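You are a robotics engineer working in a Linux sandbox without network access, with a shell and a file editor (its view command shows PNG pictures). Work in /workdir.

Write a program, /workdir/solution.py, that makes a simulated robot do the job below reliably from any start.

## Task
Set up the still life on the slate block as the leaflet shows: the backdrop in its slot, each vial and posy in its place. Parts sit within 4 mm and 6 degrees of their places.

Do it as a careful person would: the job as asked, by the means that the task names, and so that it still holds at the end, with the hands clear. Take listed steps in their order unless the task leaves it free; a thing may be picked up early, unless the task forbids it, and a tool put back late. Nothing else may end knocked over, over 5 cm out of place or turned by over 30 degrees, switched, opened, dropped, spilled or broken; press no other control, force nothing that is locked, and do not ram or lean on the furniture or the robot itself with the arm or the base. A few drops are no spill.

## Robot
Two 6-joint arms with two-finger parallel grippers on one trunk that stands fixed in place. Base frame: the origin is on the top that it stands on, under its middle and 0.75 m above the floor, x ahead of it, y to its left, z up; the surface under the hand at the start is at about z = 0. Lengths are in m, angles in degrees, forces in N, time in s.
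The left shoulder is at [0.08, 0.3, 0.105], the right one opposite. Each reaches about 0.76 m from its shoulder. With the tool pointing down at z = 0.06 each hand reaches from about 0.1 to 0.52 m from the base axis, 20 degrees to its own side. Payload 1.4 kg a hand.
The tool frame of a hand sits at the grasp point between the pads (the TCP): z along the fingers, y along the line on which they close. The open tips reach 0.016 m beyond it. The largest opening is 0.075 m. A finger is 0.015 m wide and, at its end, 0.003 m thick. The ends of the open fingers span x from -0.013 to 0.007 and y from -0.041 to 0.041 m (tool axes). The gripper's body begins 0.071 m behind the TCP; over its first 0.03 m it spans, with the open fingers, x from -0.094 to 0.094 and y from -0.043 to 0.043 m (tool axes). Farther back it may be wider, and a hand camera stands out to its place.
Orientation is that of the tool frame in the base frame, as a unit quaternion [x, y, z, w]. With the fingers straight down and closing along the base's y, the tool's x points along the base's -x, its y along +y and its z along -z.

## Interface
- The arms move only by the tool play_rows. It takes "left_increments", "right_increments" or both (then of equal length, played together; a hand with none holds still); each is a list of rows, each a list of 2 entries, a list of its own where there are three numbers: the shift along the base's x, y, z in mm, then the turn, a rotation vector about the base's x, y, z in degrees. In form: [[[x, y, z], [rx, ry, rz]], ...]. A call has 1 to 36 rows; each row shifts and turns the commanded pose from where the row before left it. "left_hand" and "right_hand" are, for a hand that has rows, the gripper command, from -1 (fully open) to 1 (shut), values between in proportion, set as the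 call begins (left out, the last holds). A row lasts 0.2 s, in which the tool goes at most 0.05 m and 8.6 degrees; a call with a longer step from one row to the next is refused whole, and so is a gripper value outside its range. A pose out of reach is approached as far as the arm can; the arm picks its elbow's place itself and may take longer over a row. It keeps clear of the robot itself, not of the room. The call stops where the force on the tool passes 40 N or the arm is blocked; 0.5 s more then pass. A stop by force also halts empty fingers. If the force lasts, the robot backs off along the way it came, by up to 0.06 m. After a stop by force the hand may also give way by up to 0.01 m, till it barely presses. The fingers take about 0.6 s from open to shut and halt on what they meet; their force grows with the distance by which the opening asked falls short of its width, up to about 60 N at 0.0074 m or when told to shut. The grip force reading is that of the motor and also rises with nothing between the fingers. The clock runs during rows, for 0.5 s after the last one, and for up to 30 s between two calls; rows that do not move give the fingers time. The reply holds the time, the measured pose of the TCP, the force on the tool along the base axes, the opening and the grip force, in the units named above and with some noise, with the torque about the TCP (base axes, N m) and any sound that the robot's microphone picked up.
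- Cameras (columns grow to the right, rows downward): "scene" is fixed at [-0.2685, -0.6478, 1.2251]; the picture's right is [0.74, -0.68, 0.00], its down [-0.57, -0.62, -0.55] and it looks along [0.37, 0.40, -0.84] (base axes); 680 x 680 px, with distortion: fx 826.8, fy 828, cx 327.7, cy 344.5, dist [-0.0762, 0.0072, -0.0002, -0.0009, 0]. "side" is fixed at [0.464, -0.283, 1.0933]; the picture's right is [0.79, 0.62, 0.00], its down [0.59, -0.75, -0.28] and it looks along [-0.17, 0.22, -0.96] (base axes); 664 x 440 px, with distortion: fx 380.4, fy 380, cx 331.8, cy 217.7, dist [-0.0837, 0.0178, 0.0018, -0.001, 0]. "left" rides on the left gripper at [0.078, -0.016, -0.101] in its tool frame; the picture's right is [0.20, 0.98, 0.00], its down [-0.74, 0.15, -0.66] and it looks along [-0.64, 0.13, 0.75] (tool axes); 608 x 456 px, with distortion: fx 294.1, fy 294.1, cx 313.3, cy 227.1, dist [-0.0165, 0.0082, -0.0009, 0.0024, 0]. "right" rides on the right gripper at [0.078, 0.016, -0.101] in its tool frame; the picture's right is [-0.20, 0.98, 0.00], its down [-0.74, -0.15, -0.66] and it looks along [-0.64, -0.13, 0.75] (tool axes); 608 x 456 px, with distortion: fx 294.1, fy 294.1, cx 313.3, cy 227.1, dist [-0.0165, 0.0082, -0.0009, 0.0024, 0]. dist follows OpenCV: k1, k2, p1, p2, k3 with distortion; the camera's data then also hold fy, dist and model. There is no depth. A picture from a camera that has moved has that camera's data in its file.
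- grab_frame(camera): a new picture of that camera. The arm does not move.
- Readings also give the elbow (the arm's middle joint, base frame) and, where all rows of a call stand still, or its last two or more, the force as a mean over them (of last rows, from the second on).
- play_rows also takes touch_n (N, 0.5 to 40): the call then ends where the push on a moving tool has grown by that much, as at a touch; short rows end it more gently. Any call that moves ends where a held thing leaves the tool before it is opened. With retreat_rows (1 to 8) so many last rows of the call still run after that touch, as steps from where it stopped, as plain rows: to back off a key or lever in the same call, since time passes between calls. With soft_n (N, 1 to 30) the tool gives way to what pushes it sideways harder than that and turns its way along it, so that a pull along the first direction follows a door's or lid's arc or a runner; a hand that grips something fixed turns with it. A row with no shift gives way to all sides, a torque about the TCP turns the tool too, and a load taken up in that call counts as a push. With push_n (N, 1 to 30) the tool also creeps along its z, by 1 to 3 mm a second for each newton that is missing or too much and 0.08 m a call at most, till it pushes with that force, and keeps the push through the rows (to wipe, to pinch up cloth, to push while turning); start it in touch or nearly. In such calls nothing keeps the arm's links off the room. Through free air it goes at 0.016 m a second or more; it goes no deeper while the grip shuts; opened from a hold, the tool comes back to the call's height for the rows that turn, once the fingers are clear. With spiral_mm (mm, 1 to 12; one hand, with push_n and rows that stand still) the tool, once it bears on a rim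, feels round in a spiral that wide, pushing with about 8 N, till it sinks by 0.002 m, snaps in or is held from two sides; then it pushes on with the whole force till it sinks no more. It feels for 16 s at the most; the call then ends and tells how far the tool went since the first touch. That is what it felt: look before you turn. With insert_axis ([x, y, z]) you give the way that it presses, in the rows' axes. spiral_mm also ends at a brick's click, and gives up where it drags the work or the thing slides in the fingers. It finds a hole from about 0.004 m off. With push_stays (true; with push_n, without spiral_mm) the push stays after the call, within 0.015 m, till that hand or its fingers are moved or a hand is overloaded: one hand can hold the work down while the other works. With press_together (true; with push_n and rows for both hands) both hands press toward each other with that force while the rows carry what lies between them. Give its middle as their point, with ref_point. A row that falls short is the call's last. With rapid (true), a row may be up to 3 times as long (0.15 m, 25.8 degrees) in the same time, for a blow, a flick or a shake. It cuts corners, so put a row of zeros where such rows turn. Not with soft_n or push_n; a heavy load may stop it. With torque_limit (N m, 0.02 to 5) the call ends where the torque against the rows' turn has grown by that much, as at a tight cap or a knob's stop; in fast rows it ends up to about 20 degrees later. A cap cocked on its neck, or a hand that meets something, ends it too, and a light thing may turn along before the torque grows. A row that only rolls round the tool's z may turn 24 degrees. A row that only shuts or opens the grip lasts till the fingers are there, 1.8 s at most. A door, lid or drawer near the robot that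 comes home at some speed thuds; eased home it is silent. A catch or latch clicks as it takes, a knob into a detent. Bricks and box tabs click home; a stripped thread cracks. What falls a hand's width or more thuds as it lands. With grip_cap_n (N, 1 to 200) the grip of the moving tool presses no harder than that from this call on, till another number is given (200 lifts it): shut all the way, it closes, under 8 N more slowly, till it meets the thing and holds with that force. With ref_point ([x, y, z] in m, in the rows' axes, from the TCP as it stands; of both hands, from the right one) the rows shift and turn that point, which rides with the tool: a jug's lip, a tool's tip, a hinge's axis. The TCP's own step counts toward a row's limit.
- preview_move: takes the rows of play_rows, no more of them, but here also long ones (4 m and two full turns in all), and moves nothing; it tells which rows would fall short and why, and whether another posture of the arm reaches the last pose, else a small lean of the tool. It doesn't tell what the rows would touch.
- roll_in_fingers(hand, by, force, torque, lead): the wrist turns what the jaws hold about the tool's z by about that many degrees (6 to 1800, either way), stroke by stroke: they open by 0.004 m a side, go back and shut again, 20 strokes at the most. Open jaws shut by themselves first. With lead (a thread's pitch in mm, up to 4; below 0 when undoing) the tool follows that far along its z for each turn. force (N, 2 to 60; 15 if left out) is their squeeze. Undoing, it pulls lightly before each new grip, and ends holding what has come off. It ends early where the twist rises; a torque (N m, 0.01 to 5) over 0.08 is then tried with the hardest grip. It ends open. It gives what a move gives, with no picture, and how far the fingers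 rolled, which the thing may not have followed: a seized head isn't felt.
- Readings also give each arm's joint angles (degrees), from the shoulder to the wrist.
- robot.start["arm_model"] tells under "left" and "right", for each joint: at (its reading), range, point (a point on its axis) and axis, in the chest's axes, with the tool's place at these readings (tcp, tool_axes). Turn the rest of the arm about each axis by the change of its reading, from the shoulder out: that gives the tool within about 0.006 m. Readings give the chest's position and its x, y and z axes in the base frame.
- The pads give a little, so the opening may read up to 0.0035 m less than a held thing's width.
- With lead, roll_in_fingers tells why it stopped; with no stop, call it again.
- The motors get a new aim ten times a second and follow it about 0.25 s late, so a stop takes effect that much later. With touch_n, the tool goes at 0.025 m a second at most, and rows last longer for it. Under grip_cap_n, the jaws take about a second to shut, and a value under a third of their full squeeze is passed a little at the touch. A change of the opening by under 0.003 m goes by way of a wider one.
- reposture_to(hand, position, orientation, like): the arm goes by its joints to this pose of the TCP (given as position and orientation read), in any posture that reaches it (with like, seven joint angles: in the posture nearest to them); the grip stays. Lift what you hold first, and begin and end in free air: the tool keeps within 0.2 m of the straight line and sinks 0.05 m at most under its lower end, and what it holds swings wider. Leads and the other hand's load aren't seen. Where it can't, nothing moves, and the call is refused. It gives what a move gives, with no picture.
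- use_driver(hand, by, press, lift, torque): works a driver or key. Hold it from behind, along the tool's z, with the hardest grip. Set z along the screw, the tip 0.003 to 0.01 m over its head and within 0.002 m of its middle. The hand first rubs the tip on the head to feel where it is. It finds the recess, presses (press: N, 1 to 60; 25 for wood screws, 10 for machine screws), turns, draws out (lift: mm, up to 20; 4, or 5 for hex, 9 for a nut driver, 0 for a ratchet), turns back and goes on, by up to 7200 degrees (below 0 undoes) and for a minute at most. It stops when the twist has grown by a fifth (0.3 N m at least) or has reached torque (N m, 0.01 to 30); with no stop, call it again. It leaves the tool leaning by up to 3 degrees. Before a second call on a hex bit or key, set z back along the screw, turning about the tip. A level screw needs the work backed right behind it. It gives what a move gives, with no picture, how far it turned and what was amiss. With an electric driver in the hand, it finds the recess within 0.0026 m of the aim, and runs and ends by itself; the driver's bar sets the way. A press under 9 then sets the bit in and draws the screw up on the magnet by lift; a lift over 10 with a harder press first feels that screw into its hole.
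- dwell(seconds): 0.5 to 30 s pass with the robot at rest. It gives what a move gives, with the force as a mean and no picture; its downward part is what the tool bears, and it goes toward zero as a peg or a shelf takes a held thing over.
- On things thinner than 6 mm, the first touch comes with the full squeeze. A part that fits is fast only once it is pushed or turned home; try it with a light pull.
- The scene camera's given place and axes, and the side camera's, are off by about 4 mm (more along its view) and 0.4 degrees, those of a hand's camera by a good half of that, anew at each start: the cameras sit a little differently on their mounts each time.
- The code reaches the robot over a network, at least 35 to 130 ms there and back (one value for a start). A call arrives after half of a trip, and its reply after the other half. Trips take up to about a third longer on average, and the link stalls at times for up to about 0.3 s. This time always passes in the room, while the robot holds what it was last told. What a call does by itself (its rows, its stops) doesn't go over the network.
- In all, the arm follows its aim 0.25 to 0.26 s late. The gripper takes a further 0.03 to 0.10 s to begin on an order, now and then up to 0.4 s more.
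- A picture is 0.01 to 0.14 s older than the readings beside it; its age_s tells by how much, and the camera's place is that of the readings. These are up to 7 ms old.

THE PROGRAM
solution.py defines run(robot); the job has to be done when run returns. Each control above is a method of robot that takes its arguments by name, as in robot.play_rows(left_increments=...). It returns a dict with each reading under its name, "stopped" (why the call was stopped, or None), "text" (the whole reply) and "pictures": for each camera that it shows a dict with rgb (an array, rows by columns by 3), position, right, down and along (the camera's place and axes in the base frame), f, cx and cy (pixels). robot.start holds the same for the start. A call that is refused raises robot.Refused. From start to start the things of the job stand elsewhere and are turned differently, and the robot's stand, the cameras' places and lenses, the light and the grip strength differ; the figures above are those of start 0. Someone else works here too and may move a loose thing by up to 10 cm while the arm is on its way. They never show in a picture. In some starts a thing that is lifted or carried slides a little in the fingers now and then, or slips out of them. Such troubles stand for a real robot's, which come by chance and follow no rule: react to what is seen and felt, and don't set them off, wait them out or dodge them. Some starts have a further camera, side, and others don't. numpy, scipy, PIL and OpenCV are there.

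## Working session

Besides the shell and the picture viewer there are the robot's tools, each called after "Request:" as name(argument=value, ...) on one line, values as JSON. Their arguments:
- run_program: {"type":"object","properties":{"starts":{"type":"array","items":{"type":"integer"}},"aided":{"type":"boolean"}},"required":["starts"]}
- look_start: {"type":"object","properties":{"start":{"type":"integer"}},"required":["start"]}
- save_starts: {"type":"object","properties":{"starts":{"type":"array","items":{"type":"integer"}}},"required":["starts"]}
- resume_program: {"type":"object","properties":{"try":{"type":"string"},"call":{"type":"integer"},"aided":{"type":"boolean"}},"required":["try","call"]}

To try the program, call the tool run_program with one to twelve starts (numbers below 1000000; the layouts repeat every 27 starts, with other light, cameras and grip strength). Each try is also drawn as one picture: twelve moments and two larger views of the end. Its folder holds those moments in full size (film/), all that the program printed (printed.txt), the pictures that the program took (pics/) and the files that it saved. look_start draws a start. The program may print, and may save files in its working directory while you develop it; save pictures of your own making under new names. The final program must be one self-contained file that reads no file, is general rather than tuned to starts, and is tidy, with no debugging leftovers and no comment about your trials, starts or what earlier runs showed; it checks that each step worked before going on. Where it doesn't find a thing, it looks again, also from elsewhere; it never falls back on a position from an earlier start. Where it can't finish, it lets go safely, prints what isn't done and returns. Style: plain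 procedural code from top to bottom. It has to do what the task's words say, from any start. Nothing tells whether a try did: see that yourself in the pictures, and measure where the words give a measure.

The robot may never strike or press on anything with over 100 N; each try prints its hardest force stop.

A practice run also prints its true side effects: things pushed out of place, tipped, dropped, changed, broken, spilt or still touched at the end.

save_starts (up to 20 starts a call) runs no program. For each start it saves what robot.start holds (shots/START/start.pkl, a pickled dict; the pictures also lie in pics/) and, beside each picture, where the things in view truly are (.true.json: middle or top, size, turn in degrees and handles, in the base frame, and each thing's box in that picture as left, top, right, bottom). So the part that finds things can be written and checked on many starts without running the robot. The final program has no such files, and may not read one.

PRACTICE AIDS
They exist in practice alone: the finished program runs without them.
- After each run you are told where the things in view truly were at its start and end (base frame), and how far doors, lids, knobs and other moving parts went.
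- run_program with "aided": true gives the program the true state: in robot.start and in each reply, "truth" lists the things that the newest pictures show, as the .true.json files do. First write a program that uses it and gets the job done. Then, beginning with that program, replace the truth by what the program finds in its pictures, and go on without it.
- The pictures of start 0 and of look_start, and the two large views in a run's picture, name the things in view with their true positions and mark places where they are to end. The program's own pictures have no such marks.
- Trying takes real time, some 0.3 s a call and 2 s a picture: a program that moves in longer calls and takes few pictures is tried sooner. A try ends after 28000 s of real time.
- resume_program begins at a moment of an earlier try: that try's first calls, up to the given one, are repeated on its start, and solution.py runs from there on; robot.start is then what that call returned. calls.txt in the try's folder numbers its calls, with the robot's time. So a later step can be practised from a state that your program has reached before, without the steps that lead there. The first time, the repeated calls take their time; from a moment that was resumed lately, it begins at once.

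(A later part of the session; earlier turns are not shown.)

```bash
cd /workdir && cat src/i_run.py src/f_move.py
```

```text
from h_hand import *
# ---------------------------------------------------------------- the job

STEPS = (("board",), VIALS, POSIES)
WELL_PLACED = {"board": (0.003, 0.0018, 0.004), "vial": (0.003, 0.003, 0.004), "posy": (0.003, 0.003, 0.01)}
MOST_STRAIGHTENINGS, MOST_MISHAPS, MOST_ROUNDS = 7, 10, 90


def lost_things(job):
    known = {*job["spots"], *job["done"], *(name for name, _ in job["held"].values())}
    return [name for name in THINGS if name not in known]


def find_lost(job, views):
    """Searches these views for what has been moved or has fallen; tells whether everything is known again."""
    table = job["world"]["table"]
    for name in lost_things(job):
        if name == "block":
            more = [(job["world"][name], None), (find_near(views, name, job["world"][name])[0], None)]
        else:
            more = [(place_of(name, job["world"]["block"]), SEATED_DOUBT[kind_of(name)])]
            more += [(pose, None) for pose in (find_fallen(views, name, table) if name in COLUMN else ())]
        if find(job, name, views, more):
            log("FOUND", name, job["world"][name][:3, 3] * 1000, job["world"][name][:3, 2], "true err", true_error(job, name))  # DEV
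            if name == "block":
                job["world"].update({part: place_of(part, job["world"][name]) for part in job["done"]})
            elif np.linalg.norm(off_place(job, name)) < 0.015:
                del job["spots"][name]
                job["done"].add(name)
            job["unconfirmed"].add(name)
    return not lost_things(job)


def follow_bystanders(job):
    """Notes where the leaflet and the stem rest are now, should the newest pictures show them moved."""
    views = list({view["name"]: view for view in job["views"]}.values())
    for name in ("leaflet", "rest"):
        old = job["world"][name]
        pose, score = find_near(views, name, old)
        log("  bystander", name, round(score, 2), match(views, name, old[None], 0.008)[0].round(2), mm(pose, old)[[0, 1, 5]])  # DEV
        if score > 2 * match(views, name, old[None], 0.008)[0][0] + 0.1:
            job["world"][name] = pose


def look_for_lost(job):
    cameras = job["fixed"] + list(HANDS)
    if lost_things(job):
        glance(job, cameras)
    return find_lost(job, job["views"][-len(cameras):])


def hunt(job):
    """Looks from other sides: where a lost thing was, where it seems to be now, and all over the table."""
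    first, name = job["views"][-1]["number"], lost_things(job)[0]
    job["world"]["unseen"] = frame(position=-0.14 * UP * (name in COLUMN))
    try:
        for near in [job["world"][name][:3, 3]] * 2 + [None] * 2:
            look_around(job, job["hunches"].pop(lost_things(job)[0], near))
            if find_lost(job, [view for view in job["views"] if view["number"] > first]):
                break
    finally:
        del job["world"]["unseen"]


def back_off(job, hand):
    """Lifts a held part clear, or takes an empty hand away from what it was at and parks it."""
    if hand in job["held"]:
        name, grip = job["held"][hand]
        for _ in range(4):
            if clearance(hand, job["q"][hand], obstacles_for(job, hand, [name]), job["width"][hand], load_of(name, grip))[0] < 0:
                rise(job, hand, 0.025)
        return
    if hand in job["exit"]:
        width, leave = job["exit"].pop(hand)
        set_fingers(job, hand, width)
        q, room = joints_for(hand, tool_of(job, hand) @ leave)
        if room > -0.05 and clearance(hand, q, obstacles_for(job, hand, lost_things(job)), width)[0] > -0.003:
            glide(job, hand, tool_of(job, hand) @ leave)
    park(job, hand)


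def drop_lost_holds(job):
    job["held"] = {hand: hold for hand, hold in job["held"].items() if holding(job, hand)}


def recover(job):
    """After a trouble: gets the hands clear and finds again, also from elsewhere, what is not where it was."""
    take_readings(job, job["robot"].dwell(seconds=1.5))
    drop_lost_holds(job)
    job["hunches"].clear()
    look_for_lost(job)
    for hand in sorted(HANDS, key=lambda hand: hand in job["exit"]):
        back_off(job, hand)
    if not look_for_lost(job):
        for hand in job["held"]:
            hold_out(job, hand)
        hunt(job)
    check(not lost_things(job), "not found: " + ", ".join(map(title_of, lost_things(job))))
    while job["unconfirmed"]:
        confirm(job, job["unconfirmed"].pop())
    for hand in job["held"]:
        show(job, hand)


def crooked_parts(job):
    return [name for name in THINGS if name in job["done"] and job["straightened"][name] < MOST_STRAIGHTENINGS
            and np.linalg.norm(off_place(job, name) @ job["world"]["block"][:3, :3] / WELL_PLACED[kind_of(name)]) > 1]


def work_on(job):
    """Does the next piece of the job; tells whether nothing is left to do."""
    waiting = next(filter(None, ([name for name in names if name not in job["done"]] for names in STEPS)), [])
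    if not job["calibrated"]:
        calibrate(job)
    elif job["held"]:
        bring(job, next(iter(job["held"].values()))[0])
    elif crooked_parts(job):
        straighten(job, crooked_parts(job)[0])
    elif waiting:
        follow_bystanders(job)
        bring(job, next_part(parked(job), waiting) if len(waiting) > 1 else waiting[0])
    else:
        for hand in HANDS:
            park(job, hand)
        for name in ("board",) + POSIES:
            review(job, name)
        return not crooked_parts(job)
    if waiting and set(waiting) <= set(VIALS) & job["done"]:
        review(job, "board")
    return False


def put_away(job):
    """Puts down whatever is still held, and parks the hands."""
    drop_lost_holds(job)
    for hand in sorted(HANDS, key=lambda hand: hand in job["exit"]):
        back_off(job, hand)
        if hand in job["held"]:
            name, grip = job["held"][hand]
            poses = [shifted(job["world"]["holder"], 0.006 * UP)] if name == "board" else free_spots(job, name, 80)
            put_down(job, hand, max(poses, key=lambda pose: rate(job, hand, name, pose, grip[None])[0]["score"]))
            park(job, hand)


def attempt(job, action):
    """Runs an action; gives its result and the trouble that ended it, if any."""
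    try:
        return action(job), None
    except Exception as trouble:
        log("TROUBLE", trouble, [f.name for f in traceback.extract_tb(trouble.__traceback__)][1:-1], "" if isinstance(trouble, RuntimeError) else "BUG " + traceback.format_exc()); save(job, "trouble")  # DEV
        print(trouble)
        return None, trouble


def run(robot):
    robot = Wrap(robot)  # DEV
    job = begin(robot)
    trouble = attempt(job, survey)[1]
    most_done = 0
    for _ in range(MOST_ROUNDS if not lost_things(job) else 0):
        trouble = trouble and attempt(job, recover)[1]
        finished, trouble = (False, trouble) if trouble else attempt(job, work_on)
        job["mishaps"] = 0 if len(job["done"]) > most_done else job["mishaps"] + bool(trouble)
        most_done = max(most_done, len(job["done"]))
        if finished or job["mishaps"] > MOST_MISHAPS:
            break
    for _ in range(3):
        if not attempt(job, put_away)[1]:
            break
    missing = [title_of(name) for name in THINGS[1:] if name not in job["done"] or np.hypot(*off_place(job, name)[:2]) > 0.004]
    print("Not in its place: " + ", ".join(missing) if missing else "The still life is set up.")
    log("END", *[(name, true_offset(name)) for name in THINGS[1:]]); save(job, "end")  # DEV
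from e_plan import *
# ---------------------------------------------------------------- moving

# Per joint: how far friction holds it back, how that and its sag grow with each N m of weight, and its N m a radian.
STICTION = np.radians([0.45, 0.43, 0.3, 0.6, 0.62, 0.63])
STICTION_UNDER_LOAD = np.radians([0, 0.095, 0.105, 0.25, 0.8, 0])
SAG = np.radians([0, 0.023, 0.027, 0.08, 0.55, 0])
MOST_DROOP = np.radians([0.4, 0.6, 0.6, 1.5, 1.5, 1.5])
STIFFNESS = np.array([80, 80, 80, 10, 10, 10.0])
SWAY = np.array([1, 1, -1, 1, 1, 1])
LINK_MASS = ((0, 0, 0, 0), (1.47, 0, 0, 0.13), (0.98, 0.12, 0, 0.054), (0.47, 0.06, 0, 0.054), (0.4, 0, 0, 0), (0.7, 0.075, 0, -0.005))
OUT_OF_REACH = "out of reach"
HELD_WIDTH = {"board": (0.0009, 0.005), "vial": (0.0155, 0.022), "posy": (0.002, 0.014)}


def check(condition, trouble):
    if not condition:
        raise RuntimeError(trouble)


def weight_torques(hand, q):
    rotations, points, _ = chain(hand, q)
    weights = [(mass, points[k] + rotations[k] @ centre) for k, (mass, *centre) in enumerate(LINK_MASS)]
    moments = np.array([sum(mass * (centre - points[k]) for mass, centre in weights[k:]) for k in range(6)])
    return 9.81 * (np.cross(UP, moments) * [rotations[k][:, JOINT_AXIS[k]] for k in range(6)]).sum(1)


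def joint_error(hand, q, trend, values):
    """How far the joints are from their readings: offset, play after the last motion, sag, and play under the weight."""
    torque = weight_torques(hand, q)
    return values[..., 0:6] + values[..., 6:12] * trend + values[..., 12:18] * torque + values[..., 18:24] * np.tanh(torque / 0.06)


def aim_for(job, hand, q, trend=0):
    """What to ask of the motors for a posture, and how far friction would hold each joint back from it."""
    torque = weight_torques(hand, q)
    return (q - joint_error(hand, q, trend, arm_values(job, hand)) - SAG * torque + job["droop"][hand],
            STICTION + STICTION_UNDER_LOAD * abs(torque))


def motor_angles(hand, pose):
    return joints_for(hand, STAND[hand] @ pose)[0]


def motor_pose(hand, angles):
    return inverse(STAND[hand]) @ tool_pose(hand, angles)


def arm_values(job, hand):
    return job["value"][job["index"][hand]]


def tool_of(job, hand):
    return tool_pose(hand, job["q"][hand])


def take_readings(job, reply):
    job["reply"] = reply
    for hand in HANDS:
        job["read"][hand] = frame(Rotation.from_quat(reply[hand + "_orientation"]).as_matrix(), reply[hand + "_position"])
        angles = motor_angles(hand, job["read"][hand])
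        job["q"][hand] = angles + joint_error(hand, angles, job["trend"][hand], arm_values(job, hand))
        job["width"][hand] = reply[hand + "_width"]


def send(job, hand, aims, **options):
    """Plays the rows that lead the commanded pose through these poses; tells why they were stopped, if so."""
    rows, before = [], job["aim"][hand]
    for aim in aims:
        shift, spin = 1000 * (aim - before)[:3, 3], np.degrees(turn_vector(aim[:3, :3] @ before[:3, :3].T))
        count = int(max(np.linalg.norm(shift) / 48, np.linalg.norm(spin) / 8.4)) + 1
        shift, spin = (shift / count).round(1), (spin / count).round(2)
        rows += [[shift, spin]] * count
        before = frame(turn(np.radians(count * spin)) @ before[:3, :3], before[:3, 3] + 0.001 * count * shift)
    job["aim"][hand] = before
    for chunk in np.array_split(np.array(rows), -(-len(rows) // 36)):
        take_readings(job, job["robot"].play_rows(**{hand + "_increments": chunk.tolist()}, **options))
        if job["reply"]["stopped"] or OUT_OF_REACH in job["reply"]["text"]:
            job["aim"][hand] = job["read"][hand]
            return job["reply"]["stopped"] or OUT_OF_REACH
    return None


def follow(job, hand, postures, **options):
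    """Goes through postures, one a row, aiming ahead by what the joints' friction holds back."""
    aims, before, trend = [], job["q"][hand], job["trend"][hand]
    for q in postures:
        trend, before = np.clip(trend + (q - before) / 0.004, -1, 1), q
        angles, stiction = aim_for(job, hand, q, trend)
        aims.append(angles + 0.9 * stiction * trend)
    job["trend"][hand] = trend
    return send(job, hand, motor_pose(hand, aims + [aims[-1], angles]), **options)


def paced(hand, way, step):
    """Postures along a way, about a step of the tool apart, easing in and out."""
    line = np.vstack([between(a, b, 0.003) for a, b in zip(way, way[1:])])
    moves = six_of(inverse(tool_pose(hand, line[:-1])) @ tool_pose(hand, line[1:]))
    length = np.r_[0, np.cumsum(np.max([np.linalg.norm(moves[:, :3], axis=1), 0.33 * np.linalg.norm(moves[:, 3:], axis=1),
                                        0.25 * abs(np.diff(line, axis=0)).max(1)], 0) + 1e-9)]
    count = int(length[-1] / step) + 3
    steps = np.minimum(np.minimum(np.arange(count) + 1.0, count - 0.4 - np.arange(count)), 2.5)
    return np.array([np.interp(np.cumsum(steps) / steps.sum() * length[-1], length, angles) for angles in line.T]).T


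def clear_way(job, hand, goal, berth):
    """Postures, one a row, that bring the arm with its load to a goal, as far from everything as can be found."""
    name, grip = job["held"].get(hand, (None, None))
    ends, bulk = np.array([job["q"][hand], goal]), (job["width"][hand], load_of(name, grip) if name else NO_LOAD)
    spare = clearance(hand, ends, body_solids(hand, job["q"][OTHER[hand]], berth), *bulk).min() - 0.025
    for berth, margin in ((np.clip(berth + spare, 0, berth), 0.028), (0, 0.022), (0, 0.012), (0, 0.012)):
        way = find_way(hand, *ends, obstacles_for(job, hand, [name], berth), *bulk, margin)
        if way is not None:
            break
    check(way is not None, f"the {hand} arm has no clear way")
    return paced(hand, way, 0.03 if name else 0.04)


def travel(job, hand, goal):
    """Brings the arm to a posture; where the robot won't go so near itself, it goes back and farther round."""
    start = job["q"][hand]
    job["droop"][hand] *= abs(goal - start).max() < 0.5
    for berth in (0.035, 0.08):
        stopped = follow(job, hand, clear_way(job, hand, goal, berth))
        carry_along(job, hand)
        if not stopped or abs(job["q"][hand] - goal).max() < 0.06:
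            return
        check(stopped == OUT_OF_REACH, f"the {hand} arm was stopped: {stopped}")
        follow(job, hand, clear_way(job, hand, start, 0))
        carry_along(job, hand)
    check(False, f"the {hand} arm can't get past the robot's body")


def try_travel(job, hand, goal):
    """Travels where that is only of use, not needed; tells whether it got there."""
    try:
        travel(job, hand, goal)
    except RuntimeError:
        log("no travel", traceback.format_exc()[-200:])  # DEV
        return False
    return True


def blend(a, b, count):
    share = np.arange(1, count + 1)[:, None] / count
    return frame(turn(share * turn_vector(b[:3, :3] @ a[:3, :3].T)) @ a[:3, :3], a[:3, 3] + share * (b - a)[:3, 3])


def glide(job, hand, pose, step=0.008, **options):
    """Moves the tool straight to a pose."""
    now = tool_of(job, hand)
    move = six_of(inverse(now) @ pose)
    count = int(max(np.linalg.norm(move[:3]), 0.2 * np.linalg.norm(move[3:])) / step) + 1
    stopped = follow(job, hand, joints_for(hand, blend(now, pose, count))[0], **options)
    carry_along(job, hand)
    return stopped


def settle(job, hand, pose, tolerance=0.0015, sway=1.4, point=(0, 0, 0)):
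    """Frees the joints from their friction by a fading sway about the pose, until a point of the tool rests there."""
    q = joints_for(hand, pose)[0]
    job["trend"][hand] = np.zeros(6)
    for gain in (0.6, 0.5, 0.4, 0.3):
        angles, stiction = aim_for(job, hand, q)
        sizes = np.arange(sway, 0.3, -0.15)
        sizes = np.r_[np.repeat(sizes * (-1) ** np.arange(len(sizes))[::-1], 2), 0]
        send(job, hand, motor_pose(hand, angles + np.outer(sizes, SWAY * stiction)))
        carry_along(job, hand)
        job["droop"][hand] = np.clip(job["droop"][hand] + gain * (q - job["q"][hand]), -MOST_DROOP, MOST_DROOP)
        tool, sway = tool_of(job, hand), min(sway, 1.2)
        miss = np.r_[(apply(tool, point) - apply(pose, point)) * [1, 1, 0.5], 0.08 * six_of(inverse(pose) @ tool)[3:]]
        if np.linalg.norm(miss) < tolerance or force_on(job, hand) > 7:
            break


def bear(job, hand, poses, points, forces, sway=0.9):
    """Leads the tool through poses, swaying against the joints' friction, while it presses with forces at points."""
    q = joints_for(hand, poses)[0]
    rotations, origins, _ = chain(hand, q)
    torques = np.stack([(np.cross(rotation[:, :, axis], points - origin) * forces).sum(1)
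                        for rotation, origin, axis in zip(rotations, origins, JOINT_AXIS)], 1)
    sizes = sway * np.resize([1, 1, -1, -1], len(q)) * np.minimum(np.arange(len(q))[::-1] / 3, 1)
    job["trend"][hand] = np.zeros(6)
    angles, stiction = aim_for(job, hand, q[-1])
    send(job, hand, motor_pose(hand, angles + q - q[-1] + torques / STIFFNESS + np.outer(sizes, SWAY * stiction)))
    carry_along(job, hand)


def force_on(job, hand):
    return np.linalg.norm(job["reply"][hand + "_contact_force"])


def holding(job, hand):
    least, most = HELD_WIDTH[kind_of(job["held"][hand][0])]
    return least < job["width"][hand] < most


def carry_along(job, hand):
    if hand in job["held"]:
        name, grip = job["held"][hand]
        job["world"][name] = tool_of(job, hand) @ inverse(grip)
        job["spots"].pop(name, None)
        check(holding(job, hand), f"the {hand} hand has no hold of the {title_of(name)}")


def set_fingers(job, hand, width, rows=2, **options):
    send(job, hand, [job["aim"][hand]] * rows, **{hand + "_hand": float(np.clip(1 - width / 0.0375, -1, 1))}, **options)
    return job["width"][hand]


def park(job, hand):
    if abs(job["q"][hand] - PARKED[hand]).max() > 0.1:
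        travel(job, hand, PARKED[hand])


def lift_clear(job, hand, table):
    """Raises a hand straight up and off a near wall, leaning it only as far as the wrist needs, and draws it in."""
    way, start = [job["q"][hand]], tool_of(job, hand)
    if clearance(hand, way[0], solids("table", table)[:1], job["width"][hand])[0] < 0.03:
        start = shifted(start, -0.02 * table[:3, 1])
    leans = turn(np.outer(np.arange(0, 1.2, 0.02), about(2, way[0][0]) @ [0, -1, 0])) @ start[:3, :3]
    for z in np.arange(start[2, 3] + 0.01, 0.32, 0.02):
        q, room = joints_for(hand, frame(leans, np.r_[start[:2, 3], z]))
        if room.max() > 0.02:
            way.append(q[np.argmax(room > 0.02)])
    check(not follow(job, hand, paced(hand, way + [np.r_[way[-1][0], LOOKOUT[1:]]], 0.03)), f"the {hand} arm can't rise")
```

```bash
cd /workdir && cat src/a_kin.py src/b_cam.py src/c_room.py
```

```text
import itertools

import cv2
import numpy as np
from scipy.linalg import block_diag
from scipy.spatial.transform import Rotation

# ---------------------------------------------------------------- frames

UP = np.array([0.0, 0.0, 1.0])
RANDOM = np.random.default_rng(0)


def unit(v):
    v = np.asarray(v, float)
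    return v / (np.linalg.norm(v, axis=-1, keepdims=True) + 1e-12)


def turn(vector):
    return Rotation.from_rotvec(vector).as_matrix()


def turn_vector(matrix):
    return Rotation.from_matrix(matrix).as_rotvec()


def frame(rotation=np.eye(3), position=(0, 0, 0)):
    rotation, position = np.asarray(rotation, float), np.asarray(position, float)
    out = np.zeros(np.broadcast_shapes(rotation.shape[:-2], position.shape[:-1]) + (4, 4))
    out[..., :3, :3], out[..., :3, 3], out[..., 3, 3] = rotation, position, 1
    return out


def flat_frame(x, y, yaw, z=0.0):
    return frame(about(2, yaw), (x, y, z))


def inverse(pose):
    back = np.swapaxes(pose[..., :3, :3], -1, -2)
    return frame(back, -(back @ pose[..., :3, 3:])[..., 0])


def apply(pose, points):
    return np.asarray(points, float) @ pose[:3, :3].T + pose[:3, 3]


def shifted(pose, offset):
    return frame(pose[..., :3, :3], pose[..., :3, 3] + offset)


def nudge(six):
    """The pose for a shift and a rotation vector (..., 6)."""
    six = np.asarray(six, float)
    return frame(turn(six[..., 3:]), six[..., :3])


def six_of(pose):
    return np.concatenate([pose[..., :3, 3], turn_vector(pose[..., :3, :3])], -1)


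def adjoint(pose):
    """Takes a small shift and turn from the pose's own axes to those that it is given in."""
    rotation = pose[:3, :3]
    return np.block([[rotation, np.cross(pose[:3, 3], rotation.T).T], [np.zeros((3, 3)), rotation]])


def about(axis, angle):
    """Rotation matrices about a coordinate axis, for any array of angles."""
    angle = np.asarray(angle, float)
    i, j = (axis + 1) % 3, (axis + 2) % 3
    out = np.zeros(angle.shape + (3, 3))
    out[..., axis, axis] = 1
    out[..., i, i] = out[..., j, j] = np.cos(angle)
    out[..., j, i] = np.sin(angle)
    out[..., i, j] = -out[..., j, i]
    return out


def yaw_of(vector):
    return np.arctan2(vector[1], vector[0])


def wrap(angle):
    return (angle + np.pi) % (2 * np.pi) - np.pi


# ---------------------------------------------------------------- arm kinematics

HANDS = ("left", "right")
OTHER = {"left": "right", "right": "left"}
FOOT = {"left": np.array([0.06, 0.3, 0.0]), "right": np.array([0.06, -0.3, 0.0])}
JOINT_AXIS = (2, 1, 1, 1, 2, 0)
LINK = np.array([[0.02, 0, 0.105], [0, 0, 0.264], [0.245, 0, 0.06], [0.074, 0, 0], [0, 0, 0], [0.1663, 0, -0.044]])
TOOL_AXES = np.array([[0, 0, 1.0], [0, 1, 0], [-1, 0, 0]])
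JOINT_LOW = np.radians([-146, -88, -88, -88, -84, -118])
JOINT_HIGH = np.radians([146, 118, 85, 88, 84, 118])
JOINT_LEVER = np.array([0.45, 0.45, 0.4, 0.3, 0.25, 0.18])
PARKED = {hand: np.radians([0, -35, 8, 70, 0, 0]) for hand in HANDS}
LOOKOUT = np.radians([0, -25, -5, 80, 0, 0])

# How each arm's foot and joints are off from their readings, as far as the pictures have shown it.
STAND = {hand: np.eye(4) for hand in HANDS}
JOINT_OFFSET = {hand: np.zeros(6) for hand in HANDS}


def chain(hand, q):
    """Each link's rotation and origin, and the tool's pose, for joint angles q (..., 6)."""
    q = np.asarray(q, float)
    rotation, point = STAND[hand][:3, :3], apply(STAND[hand], FOOT[hand]) + np.zeros(q.shape[:-1] + (3,))
    rotations, points = [], []
    for k in range(6):
        rotation = rotation @ about(JOINT_AXIS[k], q[..., k])
        rotations.append(rotation)
        points.append(point)
        point = point + rotation @ LINK[k]
    return rotations, points, frame(rotation @ TOOL_AXES, point)


def tool_pose(hand, q):
    return chain(hand, q)[2]


def joints_for(hand, pose):
    """Joint angles for tool poses (..., 4, 4) and the room left to the nearest limit (below 0: out of reach)."""
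    pose = inverse(STAND[hand]) @ pose
    flange = pose[..., :3, :3] @ TOOL_AXES.T
    wrist = pose[..., :3, 3] - flange @ LINK[5] - FOOT[hand]
    q1 = np.arctan2(wrist[..., 1], wrist[..., 0])
    local = about(2, -q1) @ flange
    pitch = np.arctan2(-local[..., 2, 0], local[..., 0, 0])
    q5 = np.arcsin(np.clip(local[..., 1, 0], -1, 1))
    q6 = np.arctan2(-local[..., 1, 2], local[..., 1, 1])
    out = np.hypot(wrist[..., 0], wrist[..., 1]) - LINK[0, 0] - LINK[3, 0] * np.cos(pitch)
    high = wrist[..., 2] - LINK[0, 2] + LINK[3, 0] * np.sin(pitch)
    upper, fore = LINK[1, 2], np.linalg.norm(LINK[2])
    cosine = (out ** 2 + high ** 2 - upper ** 2 - fore ** 2) / (2 * upper * fore)
    bend = np.arccos(np.clip(cosine, -1, 1))
    q2 = np.arctan2(out, high) - np.arctan2(fore * np.sin(bend), upper + fore * np.cos(bend))
    q3 = bend - np.arctan2(LINK[2, 0], LINK[2, 2])
    q = np.stack([q1, q2, q3, wrap(pitch - q2 - q3), q5, q6], -1)
    low, high = JOINT_LOW + np.maximum(JOINT_OFFSET[hand], 0), JOINT_HIGH + np.minimum(JOINT_OFFSET[hand], 0)
    room = np.minimum(np.minimum(q - low, high - q).min(-1), (bend - 0.3) / 3)
    return q, room
from a_kin import *
# ---------------------------------------------------------------- cameras

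MOUNT = {"left": nudge([0.0782, -0.0162, -0.101, -0.5996, -0.4877, 1.3039]),
         "right": nudge([0.0782, 0.0162, -0.101, -0.515, -0.6322, 1.69])}
VIEW_NUMBERS = itertools.count()


def make_view(name, picture):
    axes = np.array([picture["right"], picture["down"], picture["along"]], float).T
    return {"name": name, "number": next(VIEW_NUMBERS), "rgb": np.array(picture["rgb"], np.uint8),
            "f": np.array([picture["f"], picture.get("fy", picture["f"])], float),
            "c": np.array([picture["cx"], picture["cy"]], float),
            "dist": np.array(picture.get("dist", np.zeros(5)), float),
            "read": frame(turn(turn_vector(axes)), picture["position"]),
            "pose": frame(turn(turn_vector(axes)), picture["position"])}


def pixels(view, local):
    """Pixels of points given in the camera's frame; far outside the picture for what it cannot see."""
    depth = np.maximum(local[..., 2], 1e-6)
    x, y = np.clip(local[..., 0] / depth, -20, 20), np.clip(local[..., 1] / depth, -20, 20)
    k1, k2, p1, p2, k3 = view["dist"].tolist()
    (fx, fy), (cx, cy) = view["f"].tolist(), view["c"].tolist()
    r2 = np.minimum(x * x + y * y, 2.5)
    gain = 1 + r2 * (k1 + r2 * (k2 + r2 * k3)) + 2 * (p1 * y + p2 * x)
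    return np.stack([(x * gain + p2 * r2) * fx + cx, (y * gain + p1 * r2) * fy + cy], -1)


def project(view, points):
    return pixels(view, apply(inverse(view["pose"]), points))


def rays(view, uv):
    """Unit rays through pixels, in the camera's frame."""
    matrix = np.array([[view["f"][0], 0, view["c"][0]], [0, view["f"][1], view["c"][1]], [0, 0, 1]])
    flat = cv2.undistortPoints(np.asarray(uv, float).reshape(-1, 1, 2), matrix, view["dist"])[:, 0]
    return unit(np.c_[flat, np.ones(len(flat))])


def on_level(view, uv, z):
    way = rays(view, uv) @ view["pose"][:3, :3].T
    eye = view["pose"][:3, 3]
    return eye + way * ((z - eye[2]) / np.minimum(way[:, 2:], -1e-3))


def sample(image, uv):
    """Bilinear samples of an image at pixels (..., 2); zero outside."""
    flat = np.asarray(uv, np.float32).reshape(-1, 2)
    grid = np.zeros((-(-max(len(flat), 1) // 512) * 512, 2), np.float32)
    grid[:len(flat)] = flat
    out = cv2.remap(image, grid.reshape(-1, 512, 2), None, cv2.INTER_LINEAR)
    return out.reshape((-1,) + image.shape[2:])[:len(flat)].reshape(np.shape(uv)[:-1] + image.shape[2:])
from a_kin import *
from b_cam import *
# ---------------------------------------------------------------- the parts and their places

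BLOCK_HALF = np.array([0.11, 0.043])
BLOCK_TOP, BLOCK_FLOOR = 0.03, 0.008
HOLE_PITCH, HOLE_Y, HOLE_RADIUS = 0.065, -0.018, 0.01012
SLOT_Y, SLOT_HALF = 0.031, np.array([0.0908, 0.0018])
BOARD_HALF, BOARD_HEIGHT, BOARD_THICK = 0.09, 0.22, 0.003
VIAL_RADIUS, VIAL_FLOOR, RIM_RADIUS, RIM_HALF = 0.01, 0.005, 0.0086, 0.001
VIAL_HEIGHT = {"blue": 0.072, "orange": 0.088, "green": 0.056}
STEM_RADIUS, POSY_HEAD, POSY_RESTING, POSY_SLOPE = 0.0055, 0.175, 0.014, 0.085
TABLE_HALF = np.array([0.6, 0.4])

# The leaflet, seen with the backdrop behind: from the left, yellow in blue, teal in orange, pink in green.
COLUMN = {"blue": -1, "orange": 0, "green": 1, "yellow": -1, "teal": 0, "pink": 1}
VIALS, POSIES = ("blue", "orange", "green"), ("yellow", "teal", "pink")
VIAL_OF = dict(zip(POSIES, VIALS))
THINGS = ("block", "board") + VIALS + POSIES


def kind_of(name):
    return "vial" if name in VIALS else "posy" if name in POSIES else name


def title_of(name):
    return f"{name} {kind_of(name)}" if name in COLUMN else name


def middle_of(name):
    return UP * {"board": BOARD_HEIGHT / 2, "block": BLOCK_TOP, "posy": 0.105}.get(kind_of(name), VIAL_HEIGHT.get(name, 0) / 2)


def place_of(name, block):
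    """Where a part's frame (at its foot, z along it) is to end."""
    if name == "board":
        return block @ frame(position=(0, SLOT_Y, BLOCK_FLOOR))
    return block @ frame(position=(COLUMN[name] * HOLE_PITCH, HOLE_Y, BLOCK_FLOOR + VIAL_FLOOR * (name in POSIES)))


def holder_of(board):
    return flat_frame(*board[:2, 3], yaw_of(board[:3, 0]))


def mouth_height(name):
    return BLOCK_FLOOR + VIAL_HEIGHT[VIAL_OF[name]] if name in POSIES else BLOCK_TOP


def lying(pose, height, back, slope=0.0):
    """The frame of a long part that lies along a level pose's x, with its foot so far back."""
    return pose @ frame(about(1, np.pi / 2 - slope), (0, 0, height)) @ frame(position=(0, 0, -back))


def on_table(table, points, margin=0.0):
    return (abs(apply(inverse(table), points)[..., :2]) < TABLE_HALF - margin).all(-1)


# ---------------------------------------------------------------- room for the arm

FINGER_BALLS = 0.001 * np.array([(x, y, z, r) for z, y, r, row in (
    (13, 1.5, 3.5, (0,)), (6, 2, 3.5, (1, -5)), (-2, 2.5, 4, (1, -5, -11)), (-11, 3.5, 5, (0, -10, -20)),
    (-21, 6.5, 7.5, (-2, -15, -28)), (-34, 10, 10.5, (-5, -22, -40)), (-50, 12, 13, (-7, -30, -55)),
    (-61, 12, 13, (-60, -81)), (-72, 11, 13, (-8, -44, -80))) for x in row])
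PALM_BALLS = 0.001 * np.array(
    [(x, y, -78, 13) for x in (-8, -26, -44, -62, -80) for y in (-31, 31)]
    + [(x, y, -78, 13) for x in (-8, -80) for y in (-10, 10)]
    + [(-76, y, -100, 17) for y in (-9, 9)] + [(-12, y, -92, 12) for y in (-26, 0, 26)]
    + [(-44, 0, z, 31) for z in (-100, -122, -144, -166)]
    + [(x, 0, -118, 14) for x in (0, 20, 40, 60)])
ARM_BALLS = ((1, [(0, 0, 0.16, 0.04), (0, 0, 0.21, 0.04)]),
             (2, [(0, 0, 0, 0.055)] + [(x, 0, 0.06, 0.036) for x in (0.04, 0.08, 0.12, 0.16, 0.2)]),
             (3, [(0, 0, 0, 0.044), (0.03, 0, 0.01, 0.036), (0.072, 0, 0.055, 0.035), (0.072, 0, 0.08, 0.036)]))


def slab(pose, centre, half, rounding=0.0):
    """An obstacle: a box grown by a radius."""
    pose = pose @ frame(position=centre)
    span = np.abs(pose[:3, :3]) @ half + rounding
    return pose[:3, :3], pose[:3, 3], np.asarray(half, float), rounding, span


def rod(a, b, radius):
    along = unit(np.subtract(b, a))
    side = unit(np.cross(along, [0.36, 0.8, 0.48]))
    pose = frame(np.array([side, np.cross(along, side), along]).T, np.add(a, b) / 2)
    return slab(pose, (0, 0, 0), (0, 0, np.linalg.norm(np.subtract(b, a)) / 2), radius)


def grown(solid, by):
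    return (*solid[:3], solid[3] + by, solid[4] + by)


def solids(name, pose):
    kind = kind_of(name)
    if kind == "vial":
        return [slab(pose, (0, 0, VIAL_HEIGHT[name] / 2), (0.004, 0.004, VIAL_HEIGHT[name] / 2 - 0.005), 0.006)]
    if kind == "posy":
        return [slab(pose, (0, 0, 0.075), (0, 0, 0.07), 0.008), slab(pose, (0, 0, 0.175), (0, 0, 0.02), 0.027)]
    if kind == "leaflet":
        return [slab(pose @ frame(about(0, -0.505), (0, -0.023, 0.1325)), (0, 0.02, 0), (0.21, 0.02, 0.151), 0.004),
                slab(pose, (0, 0.05, 0.07), (0.21, 0.047, 0.07), 0.004)]
    if kind == "table":
        return [slab(pose, (0, 0.91, 1), (2, 0.5, 1.5)), slab(pose, (1.25, 0, 1), (0.5, 2, 1.5)),
                slab(pose, (-1.22, 0, 0), (0.5, 0.5, 0.27))]
    if kind == "unseen":
        return [slab(pose, (1.22, 0, 0), (1, 2, 0.24)), slab(np.eye(4), (1, 0, 0), (1, 2, 0.1))]
    centre, half = {"block": ((0, 0, 0.015), (0.11, 0.043, 0.015)), "board": ((0, 0, 0.11), (0.09, 0.002, 0.11)),
                    "holder": ((0, 0, 0.013), (0.04, 0.03, 0.013)), "rest": ((0, 0, 0.007), (0.012, 0.1, 0.0075))}[kind]
    return [slab(pose, centre, half)]


def part_balls(name):
    """Balls that cover a carried part, in its own frame."""
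    if name in VIALS:
        return np.array([(0, 0, z, 0.011) for z in np.linspace(0.009, VIAL_HEIGHT[name] - 0.009, 6)])
    if name in POSIES:
        return np.array([(0, 0, z, 0.007) for z in np.arange(0.005, 0.135, 0.012)]
                        + [(0, 0, z, 0.023) for z in (0.155, 0.173, 0.191)])
    return np.array([(x, 0, z, 0.004) for x in np.linspace(-0.087, 0.087, 11) for z in np.linspace(0.003, 0.217, 12)
                     if abs(x) > 0.08 or z < 0.01 or z > 0.21 or abs(abs(x) - 0.035) < 0.005])


def body_solids(hand, other_q, berth=0.0):
    """The arms' feet, and with an extra berth the trunk and the other arm."""
    rotations, points, tool = chain(OTHER[hand], other_q)
    feet = [rod((0, 0, 0), (0, 0, 0.06), 0.057), rod(FOOT[hand], FOOT[hand] + [0, 0, 0.1], 0.06),
            *[slab(np.eye(4), foot, (0.037, 0.1, 0.066), 0.005) for foot in FOOT.values()]]
    trunk = [rod((-0.01, 0, 0.11), (-0.161, 0, 0.544), 0.03), rod((-0.161, 0, 0.56), (-0.113, 0, 0.669), 0.08)]
    arm = [rod(points[0], points[1], 0.06), rod(points[1], points[2], 0.056),
           rod(points[2] + rotations[2] @ [0.03, 0, 0.06], points[3], 0.046),
           rod(points[4], points[4] + rotations[3] @ [0, 0, 0.08], 0.04),
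           rod(points[3], apply(tool, (-0.044, 0, -0.1)), 0.046),
           slab(tool, (-0.044, 0, -0.07), (0.046, 0.06, 0.03), 0.004),
           slab(tool, (-0.02, 0, -0.014), (0.024, 0.045, 0.028), 0.004),
           rod(apply(tool, (0, 0, -0.12)), apply(tool, (0.083, 0, -0.107)), 0.034)]
    return feet + [grown(solid, berth / 2) for solid in trunk] + [grown(solid, berth) for solid in arm]


def arm_balls(hand, q, width, load):
    rotations, points, tool = chain(hand, q)
    finger = FINGER_BALLS + [0, width / 2, 0, 0]
    camera = np.r_[apply(MOUNT[hand], (0, 0, -0.007)), 0.02]
    balls = np.vstack([finger, finger * [1, -1, 1, 1], PALM_BALLS, camera, load])
    centres = [balls[:, :3] @ np.swapaxes(tool[:, :3, :3], 1, 2) + tool[:, None, :3, 3]]
    radii = [balls[:, 3]]
    for k, link in ARM_BALLS:
        link = np.array(link)
        centres.append(link[:, :3] @ np.swapaxes(rotations[k], 1, 2) + points[k][:, None])
        radii.append(link[:, 3])
    return np.concatenate(centres, 1), np.concatenate(radii), len(balls), points


def gap_to_rod(centres, a, b):
    along, offset = (b - a)[:, None], centres - a[:, None]
    share = np.clip((offset * along).sum(-1) / (along * along).sum(-1), 0, 1)
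    return np.linalg.norm(offset - share[..., None] * along, axis=-1)


def clearance(hand, q, obstacles, width, load=np.zeros((0, 4)), limit=0.04):
    """For each posture, the least gap between the arm with its load and the room, up to a limit."""
    q = np.atleast_2d(q)
    if len(q) > 500:
        return np.concatenate([clearance(hand, some, obstacles, width, load, limit) for some in np.array_split(q, 2)])
    centres, radii, in_hand, points = arm_balls(hand, q, width, load)
    gaps = np.minimum(centres[..., 2] - radii + 0.008 * (radii < 0.0036), limit)
    some = np.r_[0:in_hand - len(load):3, in_hand - len(load) - 1:in_hand]
    own = (gap_to_rod(centres[:, some], points[1], points[2]) - radii[some] - 0.045).min(1)
    some = np.r_[in_hand - len(load) - 1:in_hand]
    own = np.minimum(own, (gap_to_rod(centres[:, some], centres[:, in_hand + 3], points[3]) - radii[some] - 0.035).min(1))
    own = np.minimum(own, np.einsum("ni,ni->n", points[4] - points[0], unit((points[1] - points[0]) @ STAND[hand][:3, :3] * [1, 1, 0])) - 0.05)
    flat, flat_gaps = centres.reshape(-1, 3), gaps.reshape(-1)
    x, y, z = np.ascontiguousarray(flat.T, np.float32)
    reach = np.tile(radii + limit, len(centres)).astype(np.float32)
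    for rotation, centre, half, rounding, span in obstacles:
        (cx, cy, cz), (sx, sy, sz) = centre.tolist(), span.tolist()
        near = np.flatnonzero(np.maximum(np.maximum(abs(x - cx) - sx, abs(y - cy) - sy), abs(z - cz) - sz) < reach)
        if len(near):
            beyond = np.maximum(np.abs((flat[near] - centre) @ rotation) - half, 0)
            gap = np.sqrt(np.einsum("ij,ij->i", beyond, beyond)) - rounding - reach[near] + limit
            flat_gaps[near] = np.minimum(flat_gaps[near], gap)
    return np.minimum(flat_gaps.reshape(gaps.shape).min(1), own)
```

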